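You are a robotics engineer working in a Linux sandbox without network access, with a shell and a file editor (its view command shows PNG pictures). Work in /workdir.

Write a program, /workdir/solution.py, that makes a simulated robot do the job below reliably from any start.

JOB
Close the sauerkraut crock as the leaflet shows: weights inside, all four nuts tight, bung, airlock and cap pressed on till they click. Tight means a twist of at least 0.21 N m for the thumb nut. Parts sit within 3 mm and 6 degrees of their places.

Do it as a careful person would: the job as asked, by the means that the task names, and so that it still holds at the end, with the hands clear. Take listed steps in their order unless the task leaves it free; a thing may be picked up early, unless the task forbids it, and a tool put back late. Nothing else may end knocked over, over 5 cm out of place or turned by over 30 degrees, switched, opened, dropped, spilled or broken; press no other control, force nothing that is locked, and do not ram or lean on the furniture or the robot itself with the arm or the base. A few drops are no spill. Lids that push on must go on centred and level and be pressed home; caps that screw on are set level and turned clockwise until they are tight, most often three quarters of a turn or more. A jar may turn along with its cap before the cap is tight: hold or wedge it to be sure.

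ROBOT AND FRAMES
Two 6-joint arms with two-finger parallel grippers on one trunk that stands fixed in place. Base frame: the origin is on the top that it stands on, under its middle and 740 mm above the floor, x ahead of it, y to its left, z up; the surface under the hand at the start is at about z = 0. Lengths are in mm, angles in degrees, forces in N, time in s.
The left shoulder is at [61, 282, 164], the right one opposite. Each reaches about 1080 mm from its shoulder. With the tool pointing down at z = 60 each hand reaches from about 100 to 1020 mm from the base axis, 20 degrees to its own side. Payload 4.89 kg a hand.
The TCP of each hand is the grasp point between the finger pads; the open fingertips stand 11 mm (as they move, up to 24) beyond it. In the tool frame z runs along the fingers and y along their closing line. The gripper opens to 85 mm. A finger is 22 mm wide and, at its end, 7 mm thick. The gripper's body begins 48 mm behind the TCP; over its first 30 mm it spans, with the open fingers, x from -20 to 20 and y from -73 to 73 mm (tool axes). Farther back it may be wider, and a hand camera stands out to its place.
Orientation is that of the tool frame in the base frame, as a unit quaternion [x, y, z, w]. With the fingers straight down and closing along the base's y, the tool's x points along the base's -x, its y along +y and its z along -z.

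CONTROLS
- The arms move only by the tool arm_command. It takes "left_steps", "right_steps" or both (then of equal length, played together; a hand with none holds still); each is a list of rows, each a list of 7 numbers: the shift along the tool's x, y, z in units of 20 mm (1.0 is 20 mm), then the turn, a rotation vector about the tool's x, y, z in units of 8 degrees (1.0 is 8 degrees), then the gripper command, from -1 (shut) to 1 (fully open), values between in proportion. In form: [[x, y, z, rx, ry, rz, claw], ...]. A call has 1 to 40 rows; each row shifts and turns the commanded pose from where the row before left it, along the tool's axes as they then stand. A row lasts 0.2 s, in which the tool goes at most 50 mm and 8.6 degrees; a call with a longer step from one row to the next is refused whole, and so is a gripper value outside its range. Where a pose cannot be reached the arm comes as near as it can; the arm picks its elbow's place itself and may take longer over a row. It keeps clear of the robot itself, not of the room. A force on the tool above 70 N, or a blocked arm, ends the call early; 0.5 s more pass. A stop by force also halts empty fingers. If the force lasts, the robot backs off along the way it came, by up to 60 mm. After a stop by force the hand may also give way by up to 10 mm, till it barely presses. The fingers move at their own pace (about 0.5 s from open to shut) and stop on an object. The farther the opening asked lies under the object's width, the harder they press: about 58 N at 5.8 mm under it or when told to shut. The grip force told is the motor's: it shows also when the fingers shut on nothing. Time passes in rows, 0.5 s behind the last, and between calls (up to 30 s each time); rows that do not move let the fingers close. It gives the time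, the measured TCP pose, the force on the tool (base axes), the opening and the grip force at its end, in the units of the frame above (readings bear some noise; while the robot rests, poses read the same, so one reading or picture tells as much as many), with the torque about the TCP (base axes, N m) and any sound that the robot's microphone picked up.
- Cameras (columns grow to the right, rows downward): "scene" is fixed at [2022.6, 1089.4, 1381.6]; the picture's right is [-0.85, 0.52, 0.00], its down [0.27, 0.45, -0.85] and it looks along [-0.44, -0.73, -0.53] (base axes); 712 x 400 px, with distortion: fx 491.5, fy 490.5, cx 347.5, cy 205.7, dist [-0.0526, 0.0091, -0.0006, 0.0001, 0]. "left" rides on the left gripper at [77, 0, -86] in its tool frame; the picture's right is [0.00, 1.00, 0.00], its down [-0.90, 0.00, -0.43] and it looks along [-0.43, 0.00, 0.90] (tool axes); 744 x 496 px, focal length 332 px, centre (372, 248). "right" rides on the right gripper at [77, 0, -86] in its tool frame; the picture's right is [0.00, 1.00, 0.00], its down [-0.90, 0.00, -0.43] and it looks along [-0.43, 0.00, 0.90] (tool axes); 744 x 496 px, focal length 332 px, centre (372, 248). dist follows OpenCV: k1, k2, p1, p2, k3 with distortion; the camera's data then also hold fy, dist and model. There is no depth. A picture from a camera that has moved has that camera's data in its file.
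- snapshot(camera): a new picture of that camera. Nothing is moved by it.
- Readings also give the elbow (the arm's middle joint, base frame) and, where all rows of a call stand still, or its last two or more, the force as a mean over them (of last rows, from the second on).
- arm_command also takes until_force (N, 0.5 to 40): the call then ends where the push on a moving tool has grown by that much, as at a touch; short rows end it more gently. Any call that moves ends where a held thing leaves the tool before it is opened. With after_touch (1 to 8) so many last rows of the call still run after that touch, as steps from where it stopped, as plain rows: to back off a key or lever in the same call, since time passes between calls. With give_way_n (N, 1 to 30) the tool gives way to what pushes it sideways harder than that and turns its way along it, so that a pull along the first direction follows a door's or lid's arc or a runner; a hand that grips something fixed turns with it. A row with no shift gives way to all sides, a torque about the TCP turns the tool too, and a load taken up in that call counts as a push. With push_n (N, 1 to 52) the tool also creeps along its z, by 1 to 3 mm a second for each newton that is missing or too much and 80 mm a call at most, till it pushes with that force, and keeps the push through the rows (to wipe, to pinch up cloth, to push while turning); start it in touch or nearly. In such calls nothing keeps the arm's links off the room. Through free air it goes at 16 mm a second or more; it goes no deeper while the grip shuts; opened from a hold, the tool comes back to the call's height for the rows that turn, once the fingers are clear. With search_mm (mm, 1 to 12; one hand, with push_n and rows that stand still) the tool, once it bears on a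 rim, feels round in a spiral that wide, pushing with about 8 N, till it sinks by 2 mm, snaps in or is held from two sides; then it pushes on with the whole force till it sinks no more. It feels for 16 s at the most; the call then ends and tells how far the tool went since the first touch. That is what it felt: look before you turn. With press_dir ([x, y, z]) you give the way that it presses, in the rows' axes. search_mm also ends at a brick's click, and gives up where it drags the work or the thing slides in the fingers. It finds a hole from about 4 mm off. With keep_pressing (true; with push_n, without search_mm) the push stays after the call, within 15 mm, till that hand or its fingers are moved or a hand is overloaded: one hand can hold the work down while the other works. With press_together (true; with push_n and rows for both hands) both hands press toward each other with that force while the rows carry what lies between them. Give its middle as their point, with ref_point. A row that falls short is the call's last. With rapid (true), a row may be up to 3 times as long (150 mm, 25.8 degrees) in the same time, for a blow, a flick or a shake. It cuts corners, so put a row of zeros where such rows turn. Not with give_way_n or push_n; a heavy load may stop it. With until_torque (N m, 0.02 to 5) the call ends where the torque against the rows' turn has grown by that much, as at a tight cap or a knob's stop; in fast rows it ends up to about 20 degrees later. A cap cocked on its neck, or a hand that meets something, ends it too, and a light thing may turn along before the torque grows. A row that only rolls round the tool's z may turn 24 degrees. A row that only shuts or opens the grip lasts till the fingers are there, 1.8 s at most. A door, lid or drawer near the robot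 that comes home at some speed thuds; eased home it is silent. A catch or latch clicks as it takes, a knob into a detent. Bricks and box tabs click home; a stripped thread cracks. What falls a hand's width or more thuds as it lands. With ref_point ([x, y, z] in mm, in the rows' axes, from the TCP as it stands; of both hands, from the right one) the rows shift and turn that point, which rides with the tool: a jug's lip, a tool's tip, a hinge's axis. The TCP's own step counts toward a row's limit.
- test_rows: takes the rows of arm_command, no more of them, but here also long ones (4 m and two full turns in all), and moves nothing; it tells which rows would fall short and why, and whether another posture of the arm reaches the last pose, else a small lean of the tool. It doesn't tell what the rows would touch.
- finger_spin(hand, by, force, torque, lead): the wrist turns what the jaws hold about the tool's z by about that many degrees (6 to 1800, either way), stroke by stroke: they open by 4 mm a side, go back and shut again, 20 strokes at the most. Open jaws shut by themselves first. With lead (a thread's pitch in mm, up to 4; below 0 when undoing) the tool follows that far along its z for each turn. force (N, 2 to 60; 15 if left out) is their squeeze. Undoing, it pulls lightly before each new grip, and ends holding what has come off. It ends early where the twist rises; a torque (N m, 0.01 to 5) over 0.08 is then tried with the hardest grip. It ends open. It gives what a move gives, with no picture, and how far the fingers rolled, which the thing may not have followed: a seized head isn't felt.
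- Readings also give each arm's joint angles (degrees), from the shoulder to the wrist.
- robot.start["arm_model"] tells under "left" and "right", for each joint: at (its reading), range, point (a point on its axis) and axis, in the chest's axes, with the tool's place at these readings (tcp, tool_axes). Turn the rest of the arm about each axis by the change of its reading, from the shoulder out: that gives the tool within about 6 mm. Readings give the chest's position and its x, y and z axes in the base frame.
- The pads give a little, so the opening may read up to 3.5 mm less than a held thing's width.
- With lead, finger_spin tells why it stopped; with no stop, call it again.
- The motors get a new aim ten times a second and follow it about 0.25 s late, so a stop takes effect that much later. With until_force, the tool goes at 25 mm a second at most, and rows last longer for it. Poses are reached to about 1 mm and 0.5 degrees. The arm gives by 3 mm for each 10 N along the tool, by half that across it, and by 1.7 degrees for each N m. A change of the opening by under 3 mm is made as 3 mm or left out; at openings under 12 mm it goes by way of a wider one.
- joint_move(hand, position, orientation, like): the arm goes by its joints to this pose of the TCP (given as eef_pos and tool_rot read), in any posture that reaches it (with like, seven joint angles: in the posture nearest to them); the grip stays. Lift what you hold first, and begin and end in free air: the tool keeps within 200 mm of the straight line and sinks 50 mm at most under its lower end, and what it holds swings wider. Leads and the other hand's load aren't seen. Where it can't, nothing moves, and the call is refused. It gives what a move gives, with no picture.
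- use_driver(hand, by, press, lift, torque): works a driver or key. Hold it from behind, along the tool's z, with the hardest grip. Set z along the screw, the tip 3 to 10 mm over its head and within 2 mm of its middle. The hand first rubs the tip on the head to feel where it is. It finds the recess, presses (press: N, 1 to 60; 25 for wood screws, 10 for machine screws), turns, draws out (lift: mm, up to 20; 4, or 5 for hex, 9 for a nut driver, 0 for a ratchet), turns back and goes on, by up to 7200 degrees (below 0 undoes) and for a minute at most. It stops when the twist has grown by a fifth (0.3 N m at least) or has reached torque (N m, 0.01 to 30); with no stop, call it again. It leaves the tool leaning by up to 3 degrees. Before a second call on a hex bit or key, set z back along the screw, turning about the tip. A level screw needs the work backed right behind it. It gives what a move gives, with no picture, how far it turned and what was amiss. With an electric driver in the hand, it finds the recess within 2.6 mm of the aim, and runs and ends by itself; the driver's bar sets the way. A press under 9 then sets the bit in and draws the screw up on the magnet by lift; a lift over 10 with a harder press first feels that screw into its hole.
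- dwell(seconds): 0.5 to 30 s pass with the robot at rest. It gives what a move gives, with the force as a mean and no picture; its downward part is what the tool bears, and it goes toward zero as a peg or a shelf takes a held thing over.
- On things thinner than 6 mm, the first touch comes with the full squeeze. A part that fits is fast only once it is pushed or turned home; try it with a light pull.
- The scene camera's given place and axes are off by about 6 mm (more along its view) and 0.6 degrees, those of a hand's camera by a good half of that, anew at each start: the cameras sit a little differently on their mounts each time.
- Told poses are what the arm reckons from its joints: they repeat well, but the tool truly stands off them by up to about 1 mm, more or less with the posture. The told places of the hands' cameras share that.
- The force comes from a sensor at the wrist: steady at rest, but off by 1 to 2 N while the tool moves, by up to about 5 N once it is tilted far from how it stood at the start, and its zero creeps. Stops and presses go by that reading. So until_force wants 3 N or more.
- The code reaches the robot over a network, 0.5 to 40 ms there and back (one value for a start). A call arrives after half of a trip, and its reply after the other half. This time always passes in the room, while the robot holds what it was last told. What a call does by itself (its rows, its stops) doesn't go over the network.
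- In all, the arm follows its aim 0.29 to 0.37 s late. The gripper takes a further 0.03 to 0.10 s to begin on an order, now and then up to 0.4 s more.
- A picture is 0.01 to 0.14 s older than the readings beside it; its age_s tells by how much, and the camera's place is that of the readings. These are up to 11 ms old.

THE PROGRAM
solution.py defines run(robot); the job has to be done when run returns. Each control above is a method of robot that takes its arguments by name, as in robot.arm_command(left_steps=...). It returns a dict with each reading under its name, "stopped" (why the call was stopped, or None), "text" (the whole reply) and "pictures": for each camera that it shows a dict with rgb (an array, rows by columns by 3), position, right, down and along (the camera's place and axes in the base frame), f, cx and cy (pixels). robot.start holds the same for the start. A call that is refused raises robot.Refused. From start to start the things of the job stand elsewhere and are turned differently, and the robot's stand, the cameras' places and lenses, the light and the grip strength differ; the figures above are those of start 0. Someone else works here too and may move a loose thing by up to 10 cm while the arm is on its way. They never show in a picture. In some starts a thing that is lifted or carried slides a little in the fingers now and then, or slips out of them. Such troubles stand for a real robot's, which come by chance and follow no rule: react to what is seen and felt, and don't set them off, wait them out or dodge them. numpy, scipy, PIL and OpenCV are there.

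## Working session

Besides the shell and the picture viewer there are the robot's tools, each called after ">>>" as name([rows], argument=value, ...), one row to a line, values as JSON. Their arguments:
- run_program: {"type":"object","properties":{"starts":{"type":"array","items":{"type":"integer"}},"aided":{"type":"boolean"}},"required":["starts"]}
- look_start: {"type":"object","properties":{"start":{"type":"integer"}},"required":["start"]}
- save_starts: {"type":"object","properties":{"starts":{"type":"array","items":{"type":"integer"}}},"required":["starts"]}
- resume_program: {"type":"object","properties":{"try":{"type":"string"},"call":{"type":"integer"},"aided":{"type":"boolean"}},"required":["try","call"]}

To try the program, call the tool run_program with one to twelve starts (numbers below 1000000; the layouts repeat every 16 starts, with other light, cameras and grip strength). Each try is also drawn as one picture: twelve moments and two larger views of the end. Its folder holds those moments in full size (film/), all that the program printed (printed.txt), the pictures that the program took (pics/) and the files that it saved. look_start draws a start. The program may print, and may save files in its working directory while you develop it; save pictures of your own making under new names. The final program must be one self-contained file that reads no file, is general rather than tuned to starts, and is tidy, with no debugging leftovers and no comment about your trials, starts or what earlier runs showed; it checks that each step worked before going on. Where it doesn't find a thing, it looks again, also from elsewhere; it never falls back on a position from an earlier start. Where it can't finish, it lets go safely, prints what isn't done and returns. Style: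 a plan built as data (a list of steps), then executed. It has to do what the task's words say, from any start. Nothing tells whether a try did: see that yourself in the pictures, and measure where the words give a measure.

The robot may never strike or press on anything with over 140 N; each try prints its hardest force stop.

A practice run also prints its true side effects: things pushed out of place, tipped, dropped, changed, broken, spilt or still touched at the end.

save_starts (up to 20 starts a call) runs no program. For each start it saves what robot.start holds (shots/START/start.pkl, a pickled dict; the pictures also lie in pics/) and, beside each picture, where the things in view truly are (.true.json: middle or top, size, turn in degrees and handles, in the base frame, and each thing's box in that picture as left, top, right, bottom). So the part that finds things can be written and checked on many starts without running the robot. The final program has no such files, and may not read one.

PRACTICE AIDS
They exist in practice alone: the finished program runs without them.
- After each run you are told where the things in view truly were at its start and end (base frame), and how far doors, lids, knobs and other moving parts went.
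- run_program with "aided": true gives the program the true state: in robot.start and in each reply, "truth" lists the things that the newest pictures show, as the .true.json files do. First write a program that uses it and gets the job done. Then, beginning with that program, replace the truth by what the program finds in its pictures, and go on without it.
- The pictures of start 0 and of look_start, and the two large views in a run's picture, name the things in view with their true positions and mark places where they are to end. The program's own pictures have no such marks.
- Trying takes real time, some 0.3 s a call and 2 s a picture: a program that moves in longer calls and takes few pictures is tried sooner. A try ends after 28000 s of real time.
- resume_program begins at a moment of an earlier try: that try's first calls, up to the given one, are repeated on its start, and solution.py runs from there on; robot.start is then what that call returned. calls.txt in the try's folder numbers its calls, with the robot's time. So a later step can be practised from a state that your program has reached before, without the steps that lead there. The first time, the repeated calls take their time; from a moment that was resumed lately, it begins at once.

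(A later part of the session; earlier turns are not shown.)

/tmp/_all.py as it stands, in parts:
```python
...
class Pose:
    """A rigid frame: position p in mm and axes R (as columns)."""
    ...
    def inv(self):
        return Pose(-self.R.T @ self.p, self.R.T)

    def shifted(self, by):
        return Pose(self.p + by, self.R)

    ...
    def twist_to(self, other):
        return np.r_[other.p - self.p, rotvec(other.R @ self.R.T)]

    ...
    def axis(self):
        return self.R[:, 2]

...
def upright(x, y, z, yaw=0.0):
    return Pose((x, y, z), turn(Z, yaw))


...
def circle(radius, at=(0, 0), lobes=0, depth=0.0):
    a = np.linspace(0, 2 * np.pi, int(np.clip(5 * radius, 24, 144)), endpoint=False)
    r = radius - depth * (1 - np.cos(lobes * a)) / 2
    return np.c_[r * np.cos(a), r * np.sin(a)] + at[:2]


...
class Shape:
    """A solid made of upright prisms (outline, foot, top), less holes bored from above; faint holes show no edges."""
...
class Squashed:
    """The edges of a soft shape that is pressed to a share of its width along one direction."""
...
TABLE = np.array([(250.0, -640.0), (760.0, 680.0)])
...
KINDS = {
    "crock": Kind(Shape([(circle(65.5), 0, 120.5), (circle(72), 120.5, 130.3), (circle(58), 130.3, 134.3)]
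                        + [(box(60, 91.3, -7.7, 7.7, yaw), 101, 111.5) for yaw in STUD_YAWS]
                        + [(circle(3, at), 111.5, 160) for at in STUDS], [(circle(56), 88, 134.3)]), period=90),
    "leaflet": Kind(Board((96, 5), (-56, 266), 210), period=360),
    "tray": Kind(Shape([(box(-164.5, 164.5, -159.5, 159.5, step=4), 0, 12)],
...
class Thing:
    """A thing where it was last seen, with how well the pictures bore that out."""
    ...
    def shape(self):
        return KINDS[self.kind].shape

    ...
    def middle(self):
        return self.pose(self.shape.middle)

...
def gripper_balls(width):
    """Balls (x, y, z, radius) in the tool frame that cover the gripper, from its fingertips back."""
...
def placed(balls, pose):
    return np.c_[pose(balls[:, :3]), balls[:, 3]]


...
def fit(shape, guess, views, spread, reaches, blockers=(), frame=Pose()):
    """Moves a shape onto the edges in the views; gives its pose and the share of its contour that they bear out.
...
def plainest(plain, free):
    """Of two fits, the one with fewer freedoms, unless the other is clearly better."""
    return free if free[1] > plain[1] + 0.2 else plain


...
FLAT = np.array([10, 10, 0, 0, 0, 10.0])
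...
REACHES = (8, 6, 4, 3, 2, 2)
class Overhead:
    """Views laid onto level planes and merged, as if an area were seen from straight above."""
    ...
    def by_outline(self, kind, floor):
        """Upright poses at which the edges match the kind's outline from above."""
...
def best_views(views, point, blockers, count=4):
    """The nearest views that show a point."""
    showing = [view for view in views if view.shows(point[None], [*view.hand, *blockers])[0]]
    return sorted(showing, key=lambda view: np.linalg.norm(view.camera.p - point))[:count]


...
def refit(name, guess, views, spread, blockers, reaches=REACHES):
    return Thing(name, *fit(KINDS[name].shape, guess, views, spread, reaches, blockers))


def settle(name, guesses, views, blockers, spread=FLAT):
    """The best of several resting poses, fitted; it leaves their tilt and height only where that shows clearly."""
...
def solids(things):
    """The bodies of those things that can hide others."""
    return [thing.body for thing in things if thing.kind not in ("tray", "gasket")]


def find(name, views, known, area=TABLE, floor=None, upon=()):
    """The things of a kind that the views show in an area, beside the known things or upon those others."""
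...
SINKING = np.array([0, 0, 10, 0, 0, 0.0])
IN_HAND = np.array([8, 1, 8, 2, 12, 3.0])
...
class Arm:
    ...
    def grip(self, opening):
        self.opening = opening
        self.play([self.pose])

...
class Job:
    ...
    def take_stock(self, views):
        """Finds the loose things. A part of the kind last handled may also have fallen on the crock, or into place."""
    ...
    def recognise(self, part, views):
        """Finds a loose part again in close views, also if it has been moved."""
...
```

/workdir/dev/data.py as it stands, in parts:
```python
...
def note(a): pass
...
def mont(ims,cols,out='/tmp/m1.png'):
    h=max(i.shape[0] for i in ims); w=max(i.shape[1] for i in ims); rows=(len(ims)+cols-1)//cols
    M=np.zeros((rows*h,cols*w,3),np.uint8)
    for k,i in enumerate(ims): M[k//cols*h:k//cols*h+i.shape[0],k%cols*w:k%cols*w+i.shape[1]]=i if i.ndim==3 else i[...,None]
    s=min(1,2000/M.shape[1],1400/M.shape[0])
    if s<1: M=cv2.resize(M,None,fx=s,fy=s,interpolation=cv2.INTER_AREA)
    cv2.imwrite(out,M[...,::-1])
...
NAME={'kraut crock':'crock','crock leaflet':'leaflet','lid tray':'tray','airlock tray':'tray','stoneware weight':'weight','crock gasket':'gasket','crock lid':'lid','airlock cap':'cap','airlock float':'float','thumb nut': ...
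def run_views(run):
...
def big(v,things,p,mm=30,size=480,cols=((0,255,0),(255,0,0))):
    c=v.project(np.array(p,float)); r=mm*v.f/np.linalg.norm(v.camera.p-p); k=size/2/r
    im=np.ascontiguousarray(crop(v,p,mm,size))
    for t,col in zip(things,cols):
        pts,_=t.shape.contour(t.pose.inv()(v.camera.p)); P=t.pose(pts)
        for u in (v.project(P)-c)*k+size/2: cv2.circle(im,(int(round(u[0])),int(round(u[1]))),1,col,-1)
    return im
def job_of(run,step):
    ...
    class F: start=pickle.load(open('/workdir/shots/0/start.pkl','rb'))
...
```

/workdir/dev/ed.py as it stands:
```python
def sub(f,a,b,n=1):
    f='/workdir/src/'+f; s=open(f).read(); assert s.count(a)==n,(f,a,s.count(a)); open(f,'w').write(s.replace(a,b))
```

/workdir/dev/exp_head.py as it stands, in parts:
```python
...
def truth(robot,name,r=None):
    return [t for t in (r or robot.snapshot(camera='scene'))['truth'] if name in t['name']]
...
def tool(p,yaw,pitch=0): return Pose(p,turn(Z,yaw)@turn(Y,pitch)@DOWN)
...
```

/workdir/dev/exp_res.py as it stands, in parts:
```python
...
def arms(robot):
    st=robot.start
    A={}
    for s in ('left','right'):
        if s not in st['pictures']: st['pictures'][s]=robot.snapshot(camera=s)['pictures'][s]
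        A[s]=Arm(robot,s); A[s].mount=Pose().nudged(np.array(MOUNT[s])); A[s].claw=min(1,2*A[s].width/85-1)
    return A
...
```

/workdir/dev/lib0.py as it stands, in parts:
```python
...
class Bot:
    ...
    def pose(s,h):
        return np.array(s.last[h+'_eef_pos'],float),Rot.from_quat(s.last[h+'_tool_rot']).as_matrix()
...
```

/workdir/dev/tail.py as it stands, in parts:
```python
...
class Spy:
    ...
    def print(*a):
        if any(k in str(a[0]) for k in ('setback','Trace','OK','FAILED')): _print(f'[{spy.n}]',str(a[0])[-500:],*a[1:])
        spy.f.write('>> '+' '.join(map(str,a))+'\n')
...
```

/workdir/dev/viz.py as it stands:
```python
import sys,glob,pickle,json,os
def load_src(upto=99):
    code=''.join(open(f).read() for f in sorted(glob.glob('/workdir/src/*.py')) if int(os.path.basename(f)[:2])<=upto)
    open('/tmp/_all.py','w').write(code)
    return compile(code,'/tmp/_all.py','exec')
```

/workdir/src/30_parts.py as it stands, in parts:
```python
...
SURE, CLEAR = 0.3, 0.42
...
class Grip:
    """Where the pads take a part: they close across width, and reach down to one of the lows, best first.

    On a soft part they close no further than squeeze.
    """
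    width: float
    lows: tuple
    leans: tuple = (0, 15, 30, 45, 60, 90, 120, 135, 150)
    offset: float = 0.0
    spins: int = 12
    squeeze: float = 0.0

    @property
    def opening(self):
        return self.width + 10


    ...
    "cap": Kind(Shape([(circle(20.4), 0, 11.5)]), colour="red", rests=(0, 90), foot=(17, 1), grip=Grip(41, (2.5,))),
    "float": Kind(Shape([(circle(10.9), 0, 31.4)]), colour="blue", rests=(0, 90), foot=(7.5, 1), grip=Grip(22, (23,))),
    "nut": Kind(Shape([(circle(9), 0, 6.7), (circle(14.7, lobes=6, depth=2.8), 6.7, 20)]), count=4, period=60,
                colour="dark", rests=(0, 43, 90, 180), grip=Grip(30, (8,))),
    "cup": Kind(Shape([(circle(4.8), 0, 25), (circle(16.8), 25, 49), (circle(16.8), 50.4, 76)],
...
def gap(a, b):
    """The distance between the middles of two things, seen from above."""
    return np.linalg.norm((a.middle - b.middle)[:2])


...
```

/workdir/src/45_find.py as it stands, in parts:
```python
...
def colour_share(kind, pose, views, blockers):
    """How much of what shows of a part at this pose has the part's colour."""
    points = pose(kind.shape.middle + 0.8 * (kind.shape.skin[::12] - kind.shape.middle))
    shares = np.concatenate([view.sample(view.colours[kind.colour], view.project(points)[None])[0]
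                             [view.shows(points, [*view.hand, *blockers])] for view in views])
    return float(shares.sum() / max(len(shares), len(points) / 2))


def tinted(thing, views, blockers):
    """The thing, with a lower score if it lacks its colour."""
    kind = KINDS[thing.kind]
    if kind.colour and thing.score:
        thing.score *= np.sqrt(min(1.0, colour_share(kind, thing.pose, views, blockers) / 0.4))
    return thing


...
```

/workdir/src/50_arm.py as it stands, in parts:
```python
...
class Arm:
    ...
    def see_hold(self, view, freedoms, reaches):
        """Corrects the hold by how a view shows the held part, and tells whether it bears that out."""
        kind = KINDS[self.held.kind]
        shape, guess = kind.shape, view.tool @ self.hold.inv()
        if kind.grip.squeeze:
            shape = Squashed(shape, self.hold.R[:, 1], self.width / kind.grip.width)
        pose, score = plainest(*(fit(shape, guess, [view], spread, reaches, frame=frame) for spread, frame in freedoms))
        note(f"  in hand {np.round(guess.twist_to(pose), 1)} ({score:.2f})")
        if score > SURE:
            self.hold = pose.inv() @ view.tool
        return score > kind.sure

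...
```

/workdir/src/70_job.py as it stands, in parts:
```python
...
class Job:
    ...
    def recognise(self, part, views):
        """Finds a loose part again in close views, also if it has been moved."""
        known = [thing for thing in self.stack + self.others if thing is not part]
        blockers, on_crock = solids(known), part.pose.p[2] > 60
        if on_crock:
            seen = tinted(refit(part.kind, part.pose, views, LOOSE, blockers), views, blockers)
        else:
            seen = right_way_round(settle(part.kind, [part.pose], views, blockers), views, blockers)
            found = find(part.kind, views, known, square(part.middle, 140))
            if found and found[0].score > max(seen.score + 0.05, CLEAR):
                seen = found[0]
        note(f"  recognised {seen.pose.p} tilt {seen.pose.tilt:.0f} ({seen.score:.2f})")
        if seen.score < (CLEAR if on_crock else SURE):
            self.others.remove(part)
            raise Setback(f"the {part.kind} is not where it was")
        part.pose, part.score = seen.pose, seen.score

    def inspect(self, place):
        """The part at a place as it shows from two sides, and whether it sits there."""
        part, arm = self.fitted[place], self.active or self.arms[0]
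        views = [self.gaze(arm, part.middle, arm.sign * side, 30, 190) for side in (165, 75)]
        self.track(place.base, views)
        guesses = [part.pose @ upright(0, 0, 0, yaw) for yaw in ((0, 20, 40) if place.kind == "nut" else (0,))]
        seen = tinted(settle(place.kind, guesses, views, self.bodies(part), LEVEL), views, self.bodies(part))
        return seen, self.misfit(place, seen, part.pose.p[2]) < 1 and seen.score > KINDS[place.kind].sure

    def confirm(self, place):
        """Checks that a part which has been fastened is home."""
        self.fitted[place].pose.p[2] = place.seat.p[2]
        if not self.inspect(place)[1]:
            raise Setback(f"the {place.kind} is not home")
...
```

```bash
cd /workdir/dev; export OMP_NUM_THREADS=1; cat > /tmp/t5.py <<'E'
import sys; sys.path.insert(0,'/workdir/dev')
from data import *
run='026_start76'; V=run_views(run); job=job_of(run,12)
st=[t for t in job.others if t.kind=='stand'][0]; print(st.pose.p)
ims=[]
for ns in ((452,454),(487,489),(525,527)):
    vs=[V[n]() for n in ns]
    t=refit('stand',st.pose,vs,FLAT,solids([t for t in job.others if t is not st])); print(t.pose.p,t.score)
    t2=refit('stand',st.pose,vs,np.array([10,10,5,0,0,0.]),solids([t for t in job.others if t is not st])); print(t2.pose.p,t2.score)
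    ims.append(big(vs[1],[st,t],st.middle,35,480))
mont(ims,3)
E
python3 /tmp/t5.py
```

```text
[471.8 358.3   4. ]
[469.8 360.5   4. ] 0.29192111819204736
[469.8 360.2   3.6] 0.2878946299837369
[470.2 360.3   4. ] 0.35487889728974287
[470.3 360.4   4.4] 0.35213896608124245
[469.8 354.1   4. ] 0.7150177089882518
[470.7 354.8   5.3] 0.7720901176358584
```

View /tmp/m1.png

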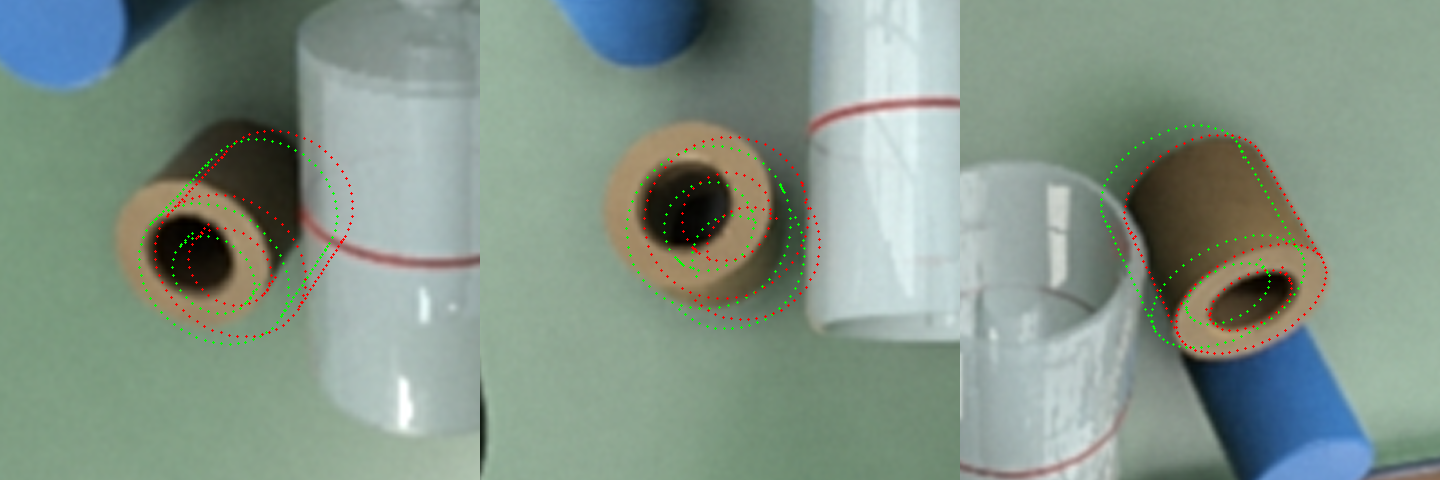

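```bash
cd /workdir/dev; export OMP_NUM_THREADS=1; grep -n "T airlock cup" ../runs/026_start76/trace.txt | head -3; grep -n "^45[0-9] \|^53[0-3] " ../runs/026_start76/trace.txt | cut -c1-60; cat > /tmp/t6.py <<'E'
import sys; sys.path.insert(0,'/workdir/dev')
from data import *
run='026_start76'; V=run_views(run); job=job_of(run,12)
st=[t for t in job.others if t.kind=='stand'][0]; st.pose=upright(470.3,354.5,4)
fl=[t for t in job.others if t.kind=='float'][0]; fl.pose=upright(435.3,336,4)
cup=[t for t in job.others if t.kind=='cup'][0]
for ns,stop in (((452,454),[445.2,389.4,40.1]),((487,489),[462.1,386.1,49.0])):
    vs=[V[n]() for n in ns]; job.recognise(cup,vs); print('cup',cup.pose(cup.shape.bounds.mean(0)),cup.pose.axis.round(2),'tool',vs[1].tool.R.round(2).tolist())
    pose=Pose(stop,vs[1].tool.R); B=placed(gripper_balls(44),pose)
    for t in (st,fl,cup):
        d=cKDTree(t.pose(t.shape.skin)).query(B[:,:3])[0]-B[:,3]; print('  ',t.kind,d.min().round(1),gripper_balls(44)[d.argmin()])
    print('   floor',(B[:,2]-B[:,3]).min()-4)
# where do the re-surveys put the stand
for a in (461,496):
    ns=[n for n in sorted(V) if n>=a][:10]; print(ns); vs=[V[n]() for n in (ns[1],ns[3],*ns[4:])]
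    job.others=[t for t in job.others if t.kind=='leaflet']; job.take_stock(vs)
    print([(t.kind,t.middle.round(1),round(t.score,2)) for t in job.others if t.kind in('stand','float','cup')])
E
python3 /tmp/t6.py
```

```text
12:      T airlock cup [444.0, 381.0, 21.0] yaw -165.0 tilt 90 z [4.0, 38.0]
271:      T airlock cup [444.0, 384.0, 21.0] yaw 99.0 tilt 90 z [1.0, 41.0]
834:      T airlock cup [453.0, 390.0, 38.0] yaw 99.0 tilt 90 z [18.0, 57.0]
733:450 snap left
736:451 t=1539.4 arm_co {'left_steps': 12} p=[441.6, 405.3, 
737:452 snap left
738:453 t=1544.9 arm_co {'left_steps': 24, 'until_force': 8}
739:454 snap left
741:455 t=1548.2 arm_co {'left_steps': 1} p=[442.7, 406.2, 1
742:456 t=1549.2 arm_co {'left_steps': 1} p=[442.7, 406.2, 1
743:457 t=1553.6 arm_co {'left_steps': 18, 'until_force': 5}
745:458 t=1554.4 arm_co {'left_steps': 1} p=[445.0, 389.2, 4
746:459 t=1559.2 arm_co {'left_steps': 21} p=[288.0, 307.9, 
829:530 t=1792.5 arm_co {'left_steps': 18, 'until_force': 5}
830:531 t=1794.1 arm_co {'left_steps': 1} p=[443.3, 387.1, 3
831:532 snap left
833:533 t=1795.8 arm_co {'left_steps': 5, 'until_force': 20}
cup [442.9 383.4  20.8] [ 1.   0.1 -0. ] tool [[-0.99, -0.16, 0.04], [-0.17, 0.95, -0.25], [-0.0, -0.25, -0.97]]
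   stand -0.0 [ -9.  -27.5  20.    2. ]
   float 8.5 [  0. -31.   8.   8.]
   cup 4.7 [ -9. -24.  20.   2.]
   floor 7.8173716406241525
cup [442.1 383.6  20.8] [ 1.   0.2 -0. ] tool [[-0.7, -0.16, -0.7], [-0.11, 0.99, -0.12], [0.71, -0.0, -0.71]]
   stand 0.7 [ -9.  -27.5  20.    2. ]
   float 11.0 [  9.  -27.5  20.    2. ]
   cup 5.6 [-9. 24. 20.  2.]
   floor 22.460285241367917
[462, 464, 468, 470, 473, 475, 477, 480, 482, 484]
[('stand', array([472.2, 358.9,  15.5]), 0.5), ('float', array([434.7, 335.3,  20.7]), np.float64(0.49)), ('cup', array([452.5, 385.9,  20.8]), np.float64(0.46))]
[497, 499, 502, 504, 507, 509, 511, 514, 516, 518]
[('stand', array([473.2, 357.6,  15.5]), 0.48), ('cup', array([452.9, 386.4,  20.8]), np.float64(0.51)), ('float', array([436.8, 335.2,  20.7]), np.float64(0.46))]
```

```bash
cd /workdir/dev; export OMP_NUM_THREADS=1; python3 - <<'E'
import re,glob,ast,numpy as np
for f in sorted(glob.glob('/workdir/runs/02[156]_*/trace.txt')):
    s=open(f).read()
    m=re.search(r'T airlock tray (\[.*?\]) yaw (\S+)',s); k=re.search(r'S stand \[(.*?)\].* (\S+)\n',s)
    if not m or not k: print(f,'-',bool(m),bool(k)); continue
    c=np.array(ast.literal_eval(m[1])); a=np.radians(float(m[2])-90); p=np.array(k[1].split(),float)
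    R=np.array([[np.cos(a),np.sin(a)],[-np.sin(a),np.cos(a)]])
    print(f[14:25],(R@(p-c)[:2]).round(1),k[2])
E
cat > /tmp/t7.py <<'E'
import sys; sys.path.insert(0,'/workdir/dev')
from data import *
run='026_start76'; V=run_views(run); job=job_of(run,1)
st=[t for t in job.others if t.kind=='stand'][0]; tr=Thing('stand',upright(470.3,354.5,4))
ns=sorted(V)[:10]; vs=[V[n]() for n in (ns[1],ns[3],*ns[4:])]
for v in vs: v.mount=job.arms[v.side=='right'].mount
known=[t for t in job.stack+job.others if t.kind in('crock','tray','leaflet')]
near=best_views(vs,st.middle,[]); print([vs.index(v) for v in near])
for g in (st,tr):
    for bl in (solids(known),solids([t for t in job.stack+job.others if t is not st])):
        t=refit('stand',g.pose,near,FLAT,bl); print(t.pose.p,round(t.score,2))
print([(t.pose.p,round(t.score,2)) for t in find('stand',vs,known)])
print([p.p for p in Overhead(vs,TABLE,solids(known)).by_outline(KINDS['stand'],4.)])
mont([big(v,[st,tr],st.middle,40,450) for v in near],4)
E
python3 /tmp/t7.py
```

```text
021_start33 [-80.7  -0.3] 0.70
021_start34 [-80.2   0.5] 0.69
021_start35 [-79.9   0.3] 0.72
021_start36 [-79.5  -0.9] 0.61
021_start38 [-79.5  -0.6] 0.63
021_start39 [-79.5  -0.5] 0.55
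021_start40 [-80.   -0.4] 0.80
021_start42 [-81.    0.8] 0.64
021_start43 [-79.2  -0.6] 0.72
021_start44 [-80.5   0.6] 0.73
021_start46 [-79.9   1.1] 0.62
021_start47 [-79.7   0.1] 0.80
025_start48 [-79.1   0.4] 0.77
025_start50 [-80.    0.2] 0.66
025_start53 [-80.7   0.9] 0.68
025_start54 [-80.4  -0.5] 0.64
025_start57 [-78.8   0.6] 0.71
025_start59 [-80.3   0.3] 0.66
025_start61 [-78.5  -0.5] 0.72
025_start63 [-79.6   0. ] 0.70
026_start64 [-80.2   0.2] 0.74
026_start66 [-79.9   0.3] 0.68
026_start67 [-79.8   0.6] 0.67
026_start69 [-79.3  -0.2] 0.69
026_start71 [-79.7  -0.5] 0.67
026_start73 [-80.3  -0.7] 0.65
026_start74 [-80.8  -0.4] 0.58
026_start76 [-78.2   3.3] 0.49
026_start77 [-80.5  -0.8] 0.70
026_start79 [-79.7   1.8] 0.59
[2, 5, 0, 7]
[472.  358.6   4. ] 0.47
[472.  358.6   4. ] 0.47
[469.4 355.2   4. ] 0.47
[469.4 355.2   4. ] 0.47
[(array([472. , 358.6,   4. ]), 0.47), (array([ 636.1, -184.2,    4. ]), 0.32)]
[array([472., 356.,   4.]), array([ 640., -188.,    4.])]
```

View /tmp/m1.png

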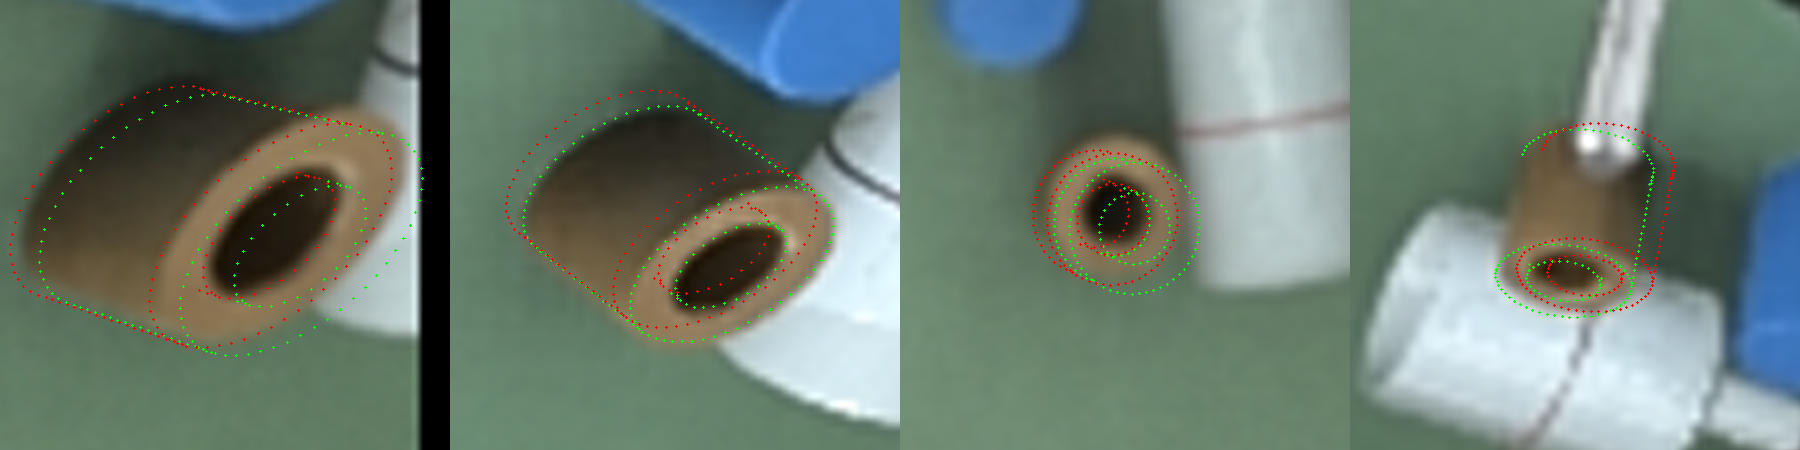

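```bash
cd /workdir/dev; export OMP_NUM_THREADS=1; cat > /workdir/dev/bench_hand.py <<'E'
import sys; sys.path.insert(0,'/workdir/dev')
from data import *
import re,ast
for run in sys.argv[1:]:
    V=run_views(run); L=open(f'/workdir/runs/{run}/trace.txt').read().split('\n'); truth={}; k=0
    for i,l in enumerate(L):
        m=re.match(r'\s+T (.*?) (\[.*?\]) yaw (\S+) tilt (\S+)',l)
        if m and m[1] in NAME: truth.setdefault(NAME[m[1]],[]).append((np.array(ast.literal_eval(m[2])),m[4]))
        m=re.match(r'(\d+) snap',l)
        if m: n=int(m[1])
        if 'in hand' in l and V[n].held:
            v=V[n](); t=v.held; kind=KINDS[t.kind]; shape=t.shape
            if kind.grip.squeeze: shape=Squashed(shape,(t.pose.inv()@v.tool).R[:,1],v.width/kind.grip.width)
            mid=t.shape.bounds.mean(0); c,tilt=min(truth[t.kind],key=lambda x:np.linalg.norm(x[0]-t.pose(mid)))
            yaw=[0,0,0,0,0,30*(t.kind=='nut')]
            R=[fit(shape,t.pose,[v],sp+yaw,(12,*REACHES),frame=fr) for sp,fr in ((SINKING,Pose()),(IN_HAND,v.tool))]
            e=[p(mid)-c for p,s in R]
            if R[1][1]>R[0][1]+0.15 or R[0][1]<0.45:
                print(run[9:],n,t.kind,f'tilt {tilt}',*[f'| {np.round(x,1)} t{p.tilt:.0f} s{s:.2f}' for x,(p,s) in zip(e,R)],flush=True)
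E
R=$(ls ../runs | grep "^02[156]_"); A=$(echo "$R" | head -15); B=$(echo "$R" | tail -n +16); python3 bench_hand.py $A > /tmp/a.txt & python3 bench_hand.py $B > /tmp/b.txt; wait; cat /tmp/a.txt /tmp/b.txt | sort -k3,3 -s | sed 's/  */ /g'
```

```text
33 435 bung tilt 68 | [ 2.6 -6.1 0.7] t0 s0.26 | [ 3.1 -5.9 0.2] t4 s0.36
33 481 bung tilt 68 | [ 3. -6.2 0.2] t0 s0.26 | [ 3.6 -6.5 1.1] t4 s0.36
33 527 bung tilt 68 | [ 2.1 -6.3 0.8] t0 s0.25 | [ 2.3 -6.2 -0.2] t5 s0.33
35 394 bung tilt 0 | [ 0.9 -0. -0.4] t0 s0.47 | [ 0.5 -0.3 0.2] t1 s0.66
36 443 bung tilt 68 | [ 4.7 -6.6 -6.8] t0 s0.31 | [ 4.6 -6.6 -0.5] t12 s0.31
42 401 bung tilt 68 | [ 4.9 3.9 -7.6] t0 s0.19 | [ 4.1 3.2 -8.1] t7 s0.20
42 448 bung tilt 0 | [ 0.6 -0.6 -0.5] t0 s0.45 | [-0.3 -0.9 0.5] t1 s0.74
63 443 cap tilt 0 | [ 1. -1.9 -0.4] t0 s0.64 | [-0.3 -1.3 0.7] t1 s0.79
53 426 cup tilt 1 | [-0.6 -1.4 -3.8] t0 s0.40 | [ 0.3 0.2 -1. ] t1 s0.67
53 476 cup tilt 1 | [-1.4 -1. -4.2] t0 s0.40 | [-0.8 0.6 -2.4] t1 s0.59
66 495 cup tilt 1 | [ 0.6 0.6 -0.4] t0 s0.63 | [ 0.6 0.4 -2.4] t1 s0.81
74 531 cup tilt 2 | [ 1. -1. -0.4] t0 s0.55 | [ 0.5 -0.8 0.4] t3 s0.70
77 437 cup tilt 2 | [-0.5 0.1 -2. ] t0 s0.41 | [ 0.2 0.1 -1.4] t1 s0.56
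77 478 float tilt 0 | [ 0.6 -0.4 0.3] t0 s0.63 | [ 2.8 -0.7 -3.6] t1 s0.80
79 510 float tilt 0 | [-0.2 0.3 1.4] t0 s0.56 | [ 1.4 -1.5 -3.2] t2 s0.73
33 88 gasket tilt 0 | [ 1.1 -0.6 -0.9] t0 s0.56 | [ 0.8 -0.4 -0.3] t1 s0.75
38 88 gasket tilt 1 | [0.6 0.1 0.7] t0 s0.55 | [ 0.7 0.2 -0.1] t1 s0.71
50 38 gasket tilt 0 | [ 0.9 -0.1 0.7] t0 s0.43 | [0.7 0.1 0.2] t1 s0.64
35 252 nut tilt 0 | [-0.2 0.1 -1.2] t0 s0.54 | [ 2.1 -0.4 -3.6] t3 s0.71
36 147 nut tilt 0 | [-0.9 0.8 -0.2] t0 s0.56 | [ 0.5 2.3 -1.4] t1 s0.77
36 223 nut tilt 0 | [ 1.5 -0.2 0.7] t0 s0.40 | [0.4 0.5 2.7] t19 s0.41
38 289 nut tilt 0 | [ 0. -0.5 0.4] t0 s0.45 | [ 2. -2.1 -2.3] t1 s0.61
40 177 nut tilt 0 | [-0.9 0.5 0.5] t0 s0.62 | [ 0.8 0.7 -1.4] t1 s0.77
40 256 nut tilt 1 | [-0.9 0.3 0.2] t0 s0.50 | [ 2.6 -0.6 -2.4] t1 s0.81
42 217 nut tilt 0 | [ 0.3 -0.3 1. ] t0 s0.56 | [ 2.9 -1.3 -1.4] t1 s0.81
46 215 nut tilt 0 | [1.2 1.1 0.4] t0 s0.61 | [ 3. 1.1 -1.6] t1 s0.77
47 253 nut tilt 0 | [-0.8 -0.2 -0.2] t0 s0.55 | [ 1.1 1. -2.4] t1 s0.79
48 222 nut tilt 0 | [-0.1 0.4 -0.1] t0 s0.57 | [ 1.2 -1.2 -2.2] t1 s0.79
48 248 nut tilt 0 | [ 0.8 -0. 0.1] t0 s0.60 | [ 2.1 -1.6 -2.1] t1 s0.77
50 210 nut tilt 0 | [-0.5 -0.1 0.1] t0 s0.62 | [ 0.9 -0.6 -1.4] t1 s0.81
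57 231 nut tilt 3 | [0.3 0.2 0.1] t0 s0.53 | [ 1.6 -2. -1.8] t4 s0.69
61 158 nut tilt 0 | [0.4 0.2 0.1] t0 s0.63 | [ 1.5 -1.5 -2.1] t2 s0.84
63 149 nut tilt 0 | [-0.2 -0. -0.4] t0 s0.53 | [ 1.3 -0.4 -2. ] t3 s0.68
67 256 nut tilt 0 | [-1.4 -0.9 2. ] t0 s0.57 | [ 1.3 -0. -1.2] t3 s0.76
69 150 nut tilt 0 | [-0.1 0.5 -0.3] t0 s0.52 | [ 2. -0.7 -2.7] t2 s0.75
69 227 nut tilt 0 | [ 0.1 0.4 -0.4] t0 s0.57 | [ 1.8 -0.6 -2.6] t2 s0.82
69 265 nut tilt 0 | [-0. -0.2 -0.4] t0 s0.55 | [ 1.8 -1.5 -2.8] t1 s0.78
73 150 nut tilt 0 | [ 0.4 0.4 -0.1] t0 s0.49 | [ 2. 0.8 -2.3] t0 s0.68
73 188 nut tilt 3 | [ 0.3 -0. -0.6] t0 s0.49 | [ 2.1 -2.9 -3.1] t4 s0.76
73 265 nut tilt 2 | [-0.2 0.4 -0.3] t0 s0.51 | [ 3.1 -1.2 -2.8] t0 s0.74
74 309 nut tilt 4 | [ 1.7 -1.4 -2.3] t0 s0.51 | [ 1.9 -1.4 -2. ] t6 s0.77
74 348 nut tilt 0 | [ 0.9 0.3 -0.9] t0 s0.51 | [ 1.7 -1.3 -2.7] t1 s0.69
76 228 nut tilt 0 | [-0.2 0.1 0.2] t0 s0.54 | [ 1.5 0. -1.9] t1 s0.69
79 206 nut tilt 0 | [ 0.5 -0.3 -0.6] t0 s0.61 | [ 2. 0.6 -2.5] t2 s0.78
79 283 nut tilt 2 | [0.4 0. 0.5] t0 s0.36 | [ 0.6 -1.6 -2.4] t3 s0.62
39 38 weight tilt 0 | [ 0.2 1.1 -2.1] t0 s0.53 | [ 0.1 0.4 -0.5] t1 s0.70
39 64 weight tilt 0 | [ 0.5 1.5 -1.2] t0 s0.56 | [ 0.7 0.9 -1.1] t1 s0.72
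40 38 weight tilt 0 | [ 0. 1.6 -2.4] t0 s0.55 | [ 0.1 2.2 -2.8] t2 s0.71
40 63 weight tilt 0 | [-0.8 1.4 -1.9] t0 s0.53 | [-0.7 0.7 -2.2] t1 s0.73
42 65 weight tilt 0 | [ 1.2 -0.2 -3. ] t0 s0.53 | [ 0.5 -0.2 -1.3] t1 s0.69
44 49 weight tilt 0 | [ 0.7 0.6 -1.2] t0 s0.52 | [-0.1 0.6 -1.6] t1 s0.67
76 49 weight tilt 0 | [ 2.6 1.6 -0.7] t0 s0.51 | [ 1.4 0.8 -0.2] t0 s0.69
```

```bash
cd /workdir/dev; export OMP_NUM_THREADS=1; cat > /tmp/t8.py <<'E'
import sys; sys.path.insert(0,'/workdir/dev')
from data import *
import re,ast
KIND=sys.argv[1]; D=[]
for run in sorted(os.listdir('/workdir/runs')):
    if not re.match('02[16]_',run): continue
    V=run_views(run); L=open(f'/workdir/runs/{run}/trace.txt').read().split('\n'); truth={}; k=0
    for i,l in enumerate(L):
        m=re.match(r'\s+T (.*?) (\[.*?\]) yaw (\S+) tilt (\S+)',l)
        if m and m[1] in NAME: truth.setdefault(NAME[m[1]],[]).append((np.array(ast.literal_eval(m[2])),m[4]))
        m=re.match(r'(\d+) snap',l)
        if m: n=int(m[1])
        if 'in hand' in l and V[n].held==KIND and k<2:
            v=V[n](); t=v.held; mid=t.shape.bounds.mean(0); c,tilt=min(truth[t.kind],key=lambda x:np.linalg.norm(x[0]-t.pose(mid)))
            if int(tilt)>1: continue
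            p,s=fit(t.shape,t.pose,[v],SINKING+[0,0,0,0,0,30],(12,*REACHES)); k+=1
            D.append((v,upright(*(c-mid),p.yaw),c,mid))
print(len(D))
def ev(shape):
    S=[];E=[];F=[]
    for v,p0,c,mid in D:
        p,s=fit(shape,p0,[v],np.array([3,3,0,0,0,10.]),(5,3,2,2)); S.append(s)
        p,s=fit(shape,p,[v],IN_HAND+[0,0,0,0,0,30],(5,3,2,2),frame=v.tool); F.append(s); E.append(v.tool.R.T@(p(mid)-c))
    return f'plain {np.mean(S):.3f} min {min(S):.2f} free {np.mean(F):.3f} bias {np.mean(E,0)} sd {np.std(E,0)}'
if KIND=='nut':
  for R,d,top in ((14.7,2.8,20),(14.4,2.8,20),(14.4,2.5,20),(14.2,2.5,20),(14.7,2.8,19.2),(14.5,2.8,19.4),(14.5,2.5,19.4),(14.7,3.1,19.4),(14.3,2.8,19.6),(14.7,2.8,18.5)):
    print(R,d,top,ev(Shape([(circle(9), 0, 6.7), (circle(R, lobes=6, depth=d), 6.7, top)])),flush=True)
else:
  for R,top in ((10.9,31.4),(10.7,31.4),(10.5,31.4),(10.9,30.8),(10.7,31),(10.9,30.2)):
    print(R,top,ev(Shape([(circle(R), 0, top)])),flush=True)
E
python3 /tmp/t8.py nut > /tmp/a.txt & python3 /tmp/t8.py float >/tmp/b.txt; wait; cat /tmp/a.txt /tmp/b.txt
```

```text
44
14.7 2.8 20 plain 0.590 min 0.48 free 0.732 bias [-1.8  0.1  2.3] sd [0.6 0.5 0.7]
14.4 2.8 20 plain 0.669 min 0.54 free 0.716 bias [-0.6  0.1  0.6] sd [0.6 0.5 0.7]
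14.4 2.5 20 plain 0.631 min 0.52 free 0.699 bias [-1.1  0.2  1.3] sd [0.6 0.5 0.7]
14.2 2.5 20 plain 0.652 min 0.52 free 0.683 bias [-0.2  0.1  0.2] sd [0.7 0.5 0.8]
14.7 2.8 19.2 plain 0.713 min 0.53 free 0.764 bias [-0.9  0.1  0.6] sd [0.7 0.5 0.9]
14.5 2.8 19.4 plain 0.707 min 0.59 free 0.747 bias [-0.4  0.1 -0.1] sd [0.6 0.5 0.7]
14.5 2.5 19.4 plain 0.692 min 0.55 free 0.734 bias [-0.8  0.1  0.6] sd [0.7 0.5 0.8]
14.7 3.1 19.4 plain 0.697 min 0.57 free 0.743 bias [-0.7  0.1  0.3] sd [0.7 0.5 0.8]
14.3 2.8 19.6 plain 0.675 min 0.52 free 0.727 bias [ 0.3  0.1 -0.8] sd [0.6 0.5 0.7]
14.7 2.8 18.5 plain 0.714 min 0.55 free 0.764 bias [-0.2  0.1 -0.9] sd [0.8 0.5 1. ]
20
10.9 31.4 plain 0.665 min 0.58 free 0.758 bias [-1.7 -0.   2.2] sd [0.5 0.3 0.8]
10.7 31.4 plain 0.699 min 0.61 free 0.737 bias [-0.8 -0.   0.9] sd [0.4 0.3 0.7]
10.5 31.4 plain 0.670 min 0.58 free 0.726 bias [ 0.3 -0.  -0.8] sd [0.6 0.3 0.8]
10.9 30.8 plain 0.709 min 0.62 free 0.768 bias [-1.5 -0.   1.4] sd [0.5 0.4 0.8]
10.7 31 plain 0.703 min 0.61 free 0.749 bias [-0.6 -0.   0.4] sd [0.4 0.4 0.7]
10.9 30.2 plain 0.706 min 0.65 free 0.779 bias [-1.2 -0.   0.6] sd [0.5 0.3 0.8]
```

```bash
cd /workdir; cat > /tmp/e3.py <<'E'
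import sys; sys.path.insert(0,'/workdir/dev')
from ed import sub
sub('30_parts.py','''(circle(14.7, lobes=6, depth=2.8), 6.7, 20)]), count=4, period=60,
                colour="dark", rests=(0, 43, 90, 180), grip=Grip(30, (8,))),''','''(circle(14.55, lobes=6, depth=2.8), 6.7, 19.2)]), count=4, period=60,
                colour="dark", rests=(0, 43, 90, 180), grip=Grip(30, (8,), play=30)),''')
sub('30_parts.py','Shape([(circle(10.9), 0, 31.4)])','Shape([(circle(10.7), 0, 30.8)])')
sub('30_parts.py','''    On a soft part they close no further than squeeze.
''','''    On a soft part they close no further than squeeze. A lobed one may turn between them by play degrees.
''')
sub('30_parts.py','''    squeeze: float = 0.0
''','''    squeeze: float = 0.0
    play: float = 0.0
''')
sub('50_arm.py','''        pose, score = plainest(*(fit(shape, guess, [view], spread, reaches, frame=frame) for spread, frame in freedoms))
''','''        play = np.r_[0, 0, 0, kind.grip.play * Z]
        pose, score = plainest(*(fit(shape, guess, [view], np.maximum(spread, play), reaches, frame=frame)
                                 for spread, frame in freedoms))
''')
sub('70_job.py','''        part.pose, part.score = seen.pose, seen.score

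''','''        part.pose, part.score = seen.pose, seen.score
        self.see_neighbours(part, views)

    def see_neighbours(self, part, views):
        """Corrects the places of the things right beside a part, which the fingers have to pass, by close views."""
        for thing in self.others:
            if thing is not part and thing.kind not in ("tray", "leaflet") and gap(thing, part) < 80:
                blockers = solids(other for other in self.stack + self.others if other is not thing)
                guesses = [thing.pose.shifted(4 * way) for way in (X, Y, -X, -Y)]
                seen = settle(thing.kind, guesses, views, blockers)
                note(f"  beside it {thing.kind} {np.round(thing.pose.twist_to(seen.pose), 1)} ({seen.score:.2f})")
                if seen.score > CLEAR and gap(seen, thing) < 8:
                    thing.pose = seen.pose

''')
E
python3 /tmp/e3.py; cd dev; export OMP_NUM_THREADS=1; cat > /tmp/t9.py <<'E'
import sys; sys.path.insert(0,'/workdir/dev')
from data import *
import data
run='026_start79'; V=run_views(run); job=job_of(run,1)
ns=sorted(V)[:10]; vs=[V[n]() for n in (ns[1],ns[3],*ns[4:])]
for v in vs: v.mount=job.arms[v.side=='right'].mount
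known=[t for t in job.stack+job.others if not KINDS[t.kind].colour]
F=find('nut',vs,known)
for t in F: print(t.middle,round(t.pose.tilt),round(t.score,2),[vs.index(v) for v in best_views(vs,t.middle,solids(known))])
t=min(F,key=lambda t:np.linalg.norm(t.middle[:2]-[742,-519])); t2=min(F,key=lambda t:np.linalg.norm(t.middle[:2]-[637,-76]))
mont([big(v,[x],x.middle,50,400) for x in (t,t2) for v in best_views(vs,x.middle,solids(known))],4)
E
python3 /tmp/t9.py
```

```text
[654.6 159.7  14.9] 0 0.74 [3, 7, 6, 2]
[ 742.4 -524.2   16.4] 32 0.71 [5]
[638.1 -74.8  10.9] 0 0.65 [7, 4, 6, 0]
[415.4 186.7  14.9] 0 0.6 [4, 2, 5, 6]
[521.4 104.   14.9] 0 0.59 [3, 4, 2, 7]
[505.9 626.6  14.1] 43 0.35 [0]
[405.5 404.1  18.1] 43 0.32 [0]
[373.8 637.1  14.1] 43 0.31 [0]
[469.4 166.6  14.9] 0 0.27 [4, 2, 5, 6]
[717.  618.1  14.6] 90 0.18 [5]
```

View /tmp/m1.png

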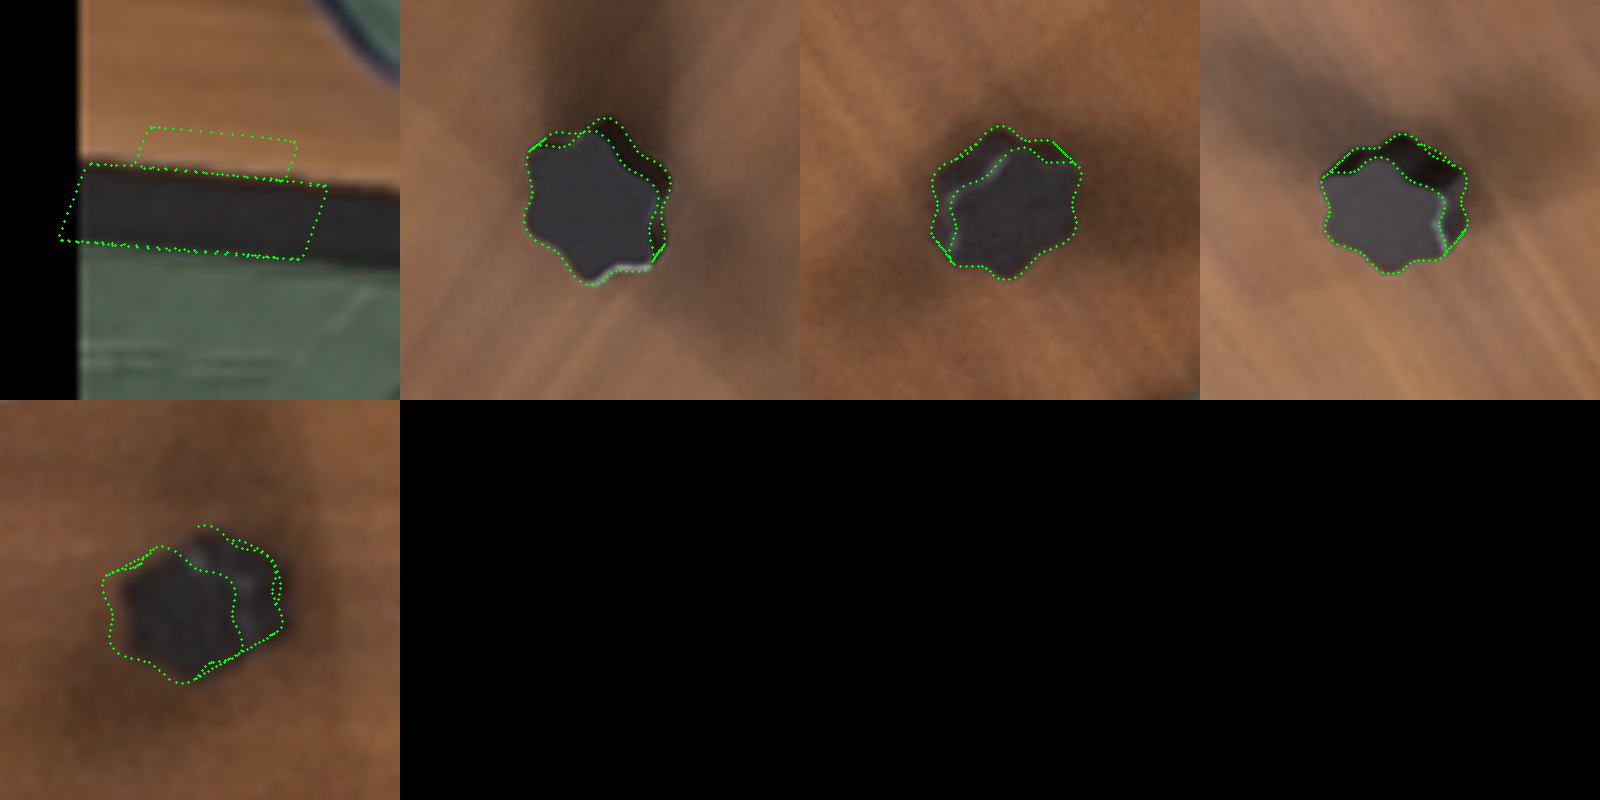

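```bash
cd /workdir; cat > /tmp/e4.py <<'E'
import sys; sys.path.insert(0,'/workdir/dev')
from ed import sub
sub('45_find.py','''    """The thing, with a lower score if it lacks its colour."""
    kind = KINDS[thing.kind]
    if kind.colour and thing.score:
        thing.score *= np.sqrt(min(1.0, colour_share(kind, thing.pose, views, blockers) / 0.4))
''','''    """The thing; a small part gets a lower score if it lacks its colour, or if one view alone shows it."""
    kind = KINDS[thing.kind]
    if kind.colour and thing.score:
        thing.score *= np.sqrt(min(1.0, colour_share(kind, thing.pose, views, blockers) / 0.4))
        thing.score *= 1.0 if len(views) > 1 else 0.8
''')
E
python3 /tmp/e4.py; cd dev; export OMP_NUM_THREADS=1
R=$(ls ../runs | grep "^02[56]_"); A=$(echo "$R" | awk 'NR%2'); B=$(echo "$R" | awk 'NR%2==0'); (python3 bench_all.py survey $A > /tmp/a.txt 2>&1 & python3 bench_all.py survey $B > /tmp/b.txt 2>&1; wait); cat /tmp/a.txt /tmp/b.txt | sort | cut -c1-250
```

```text
Still running in the background as job /tmp/bash_jobs.1000/fca4eb4246e1 (pid 11305).
```

```bash
cat /tmp/bash_jobs.1000/fca4eb4246e1/stdout
```

```text
start48 161 26s ['float e=1 tilt 90/88 s=0.76'] 
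start48 4 28s [] 
start48 75 23s [] 
start50 4 28s [] 
start50 97 23s [] 
start53 125 31s ['nut e=2 tilt 43/43 s=0.65', 'bung e=2 tilt 180/180 s=0.59'] 
start53 269 17s ['BAD bung e=5 tilt 180/180 s=0.32'] 
start53 316 17s ['bung e=2 tilt 90/90 s=0.47'] 
start53 391 6s [] 
start53 4 28s ['bung e=1 tilt 68/68 s=0.53'] 
start53 441 9s [] 
start54 4 23s [] 
start54 97 18s [] 
start57 108 32s ['nut e=0 tilt 43/43 s=0.63'] 
start57 144 27s ['nut e=0 tilt 43/43 s=0.68'] 
start57 4 28s ['nut e=1 tilt 43/43 s=0.63'] 
start59 125 32s ['float e=2 tilt 90/89 s=0.63', 'nut e=1 tilt 90/90 s=0.63'] 
start59 4 27s ['cup e=0 tilt 90/90 s=0.44', 'BAD float e=14 tilt 0/0 s=0.40'] 
start61 185 30s ['nut e=1 tilt 180/180 s=0.50'] 
start61 243 33s ['BAD nut e=5 tilt 0/180 s=0.40'] 
start61 4 30s [] 
start61 97 27s ['nut e=1 tilt 180/180 s=0.61'] 
start63 113 23s ['float e=2 tilt 90/89 s=0.73'] 
start63 362 2s ['float e=1 tilt 90/89 s=0.73'] 
start63 4 26s [] 
start64 4 35s [] 
start64 489 3s [] 
start66 238 33s [] 
start66 4 29s [] 
start67 4 30s [] 
start69 4 28s ['bung e=0 tilt 68/68 s=0.55'] 
start71 117 19s [] 
start71 4 25s ['BAD float e=7 tilt 0/0 s=0.63'] 
start73 4 36s ['nut e=1 tilt 43/43 s=0.55', 'cup e=1 tilt 90/90 s=0.44'] 
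start74 151 23s [] 
start74 198 17s ['cup e=2 tilt 90/90 s=0.43'] 
start74 4 31s ['cup e=1 tilt 90/90 s=0.40'] 
start76 4 29s ['BAD cap e=6 tilt 0/0 s=0.68'] 
start76 464 11s [] 
start76 499 9s ['BAD cap e=6 tilt 0/0 s=0.69'] 
start77 4 31s [] 
start79 133 30s [] 
start79 4 32s [] 
```

```bash
cd /workdir/dev; export OMP_NUM_THREADS=1; grep "T airlock\|   S " ../runs/025_start59/trace.txt | head -20; cat > /tmp/t9.py <<'E'
import sys; sys.path.insert(0,'/workdir/dev')
from data import *
run='025_start59'; V=run_views(run); job=job_of(run,1)
ns=sorted(V)[:10]; vs=[V[n]() for n in (ns[1],ns[3],*ns[4:])]
for v in vs: v.mount=job.arms[v.side=='right'].mount
known=[t for t in job.stack+job.others if not KINDS[t.kind].colour]
F=find('float',vs,known)
for t in F: print(t.middle,round(t.pose.tilt),round(t.score,2),[vs.index(v) for v in best_views(vs,t.middle,solids(known))])
t=F[0]
mont([big(v,[t],t.middle,50,450) for v in best_views(vs,t.middle,solids(known))],4)
E
python3 /tmp/t9.py
```

```text
      T airlock float [438.0, 481.0, 20.0] yaw -71.0 tilt 0 z [4.0, 35.0]
      T airlock cup [494.0, 512.0, 21.0] yaw 168.0 tilt 90 z [4.0, 38.0]
      T airlock cap [640.0, 445.0, 10.0] yaw 90.0 tilt 0 z [4.0, 16.0]
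      T airlock tray [550.0, 405.0, 13.0] yaw 90.0 tilt 0 z [0.0, 26.0]
   S crock [560.8 118.3  80. ] yaw 26 tilt 0 0.56
   S leaflet [204.7  95.9   0. ] yaw -1 tilt 0 0.66
   S tray [ 561.6 -168.2    6. ] yaw 93 tilt 0 0.54
   S tray [549.2 405.8   6. ] yaw 90 tilt 0 0.51
   S gasket [ 496.3 -241.6   15.5] yaw -1 tilt 0 0.75
   S weight [ 654.2 -252.4   21.5] yaw 93 tilt 0 0.71
   S stand [469.7 405.3  15. ] yaw -1 tilt 0 0.66
   S lid [623.8 -88.6  19. ] yaw 3 tilt 0 0.65
   S weight [459.4 -58.9  21.5] yaw -177 tilt 0 0.61
   S bung [411.1 268.8  15.5] yaw 2 tilt 0 0.75
   S float [441.7 479.1  19.7] yaw -0 tilt 0 0.75
   S nut [620.9 305.7  14. ] yaw 39 tilt 0 0.69
   S cap [640.3 443.3   9.7] yaw 1 tilt 0 0.65
   S nut [640.1 358.   14. ] yaw 46 tilt 0 0.64
   S nut [479.3 317.6  14. ] yaw 54 tilt 0 0.60
   S nut [550.8 390.7  14. ] yaw -13 tilt 0 0.59
[437.1 481.4  20.3] 0 0.85 [0, 7]
```

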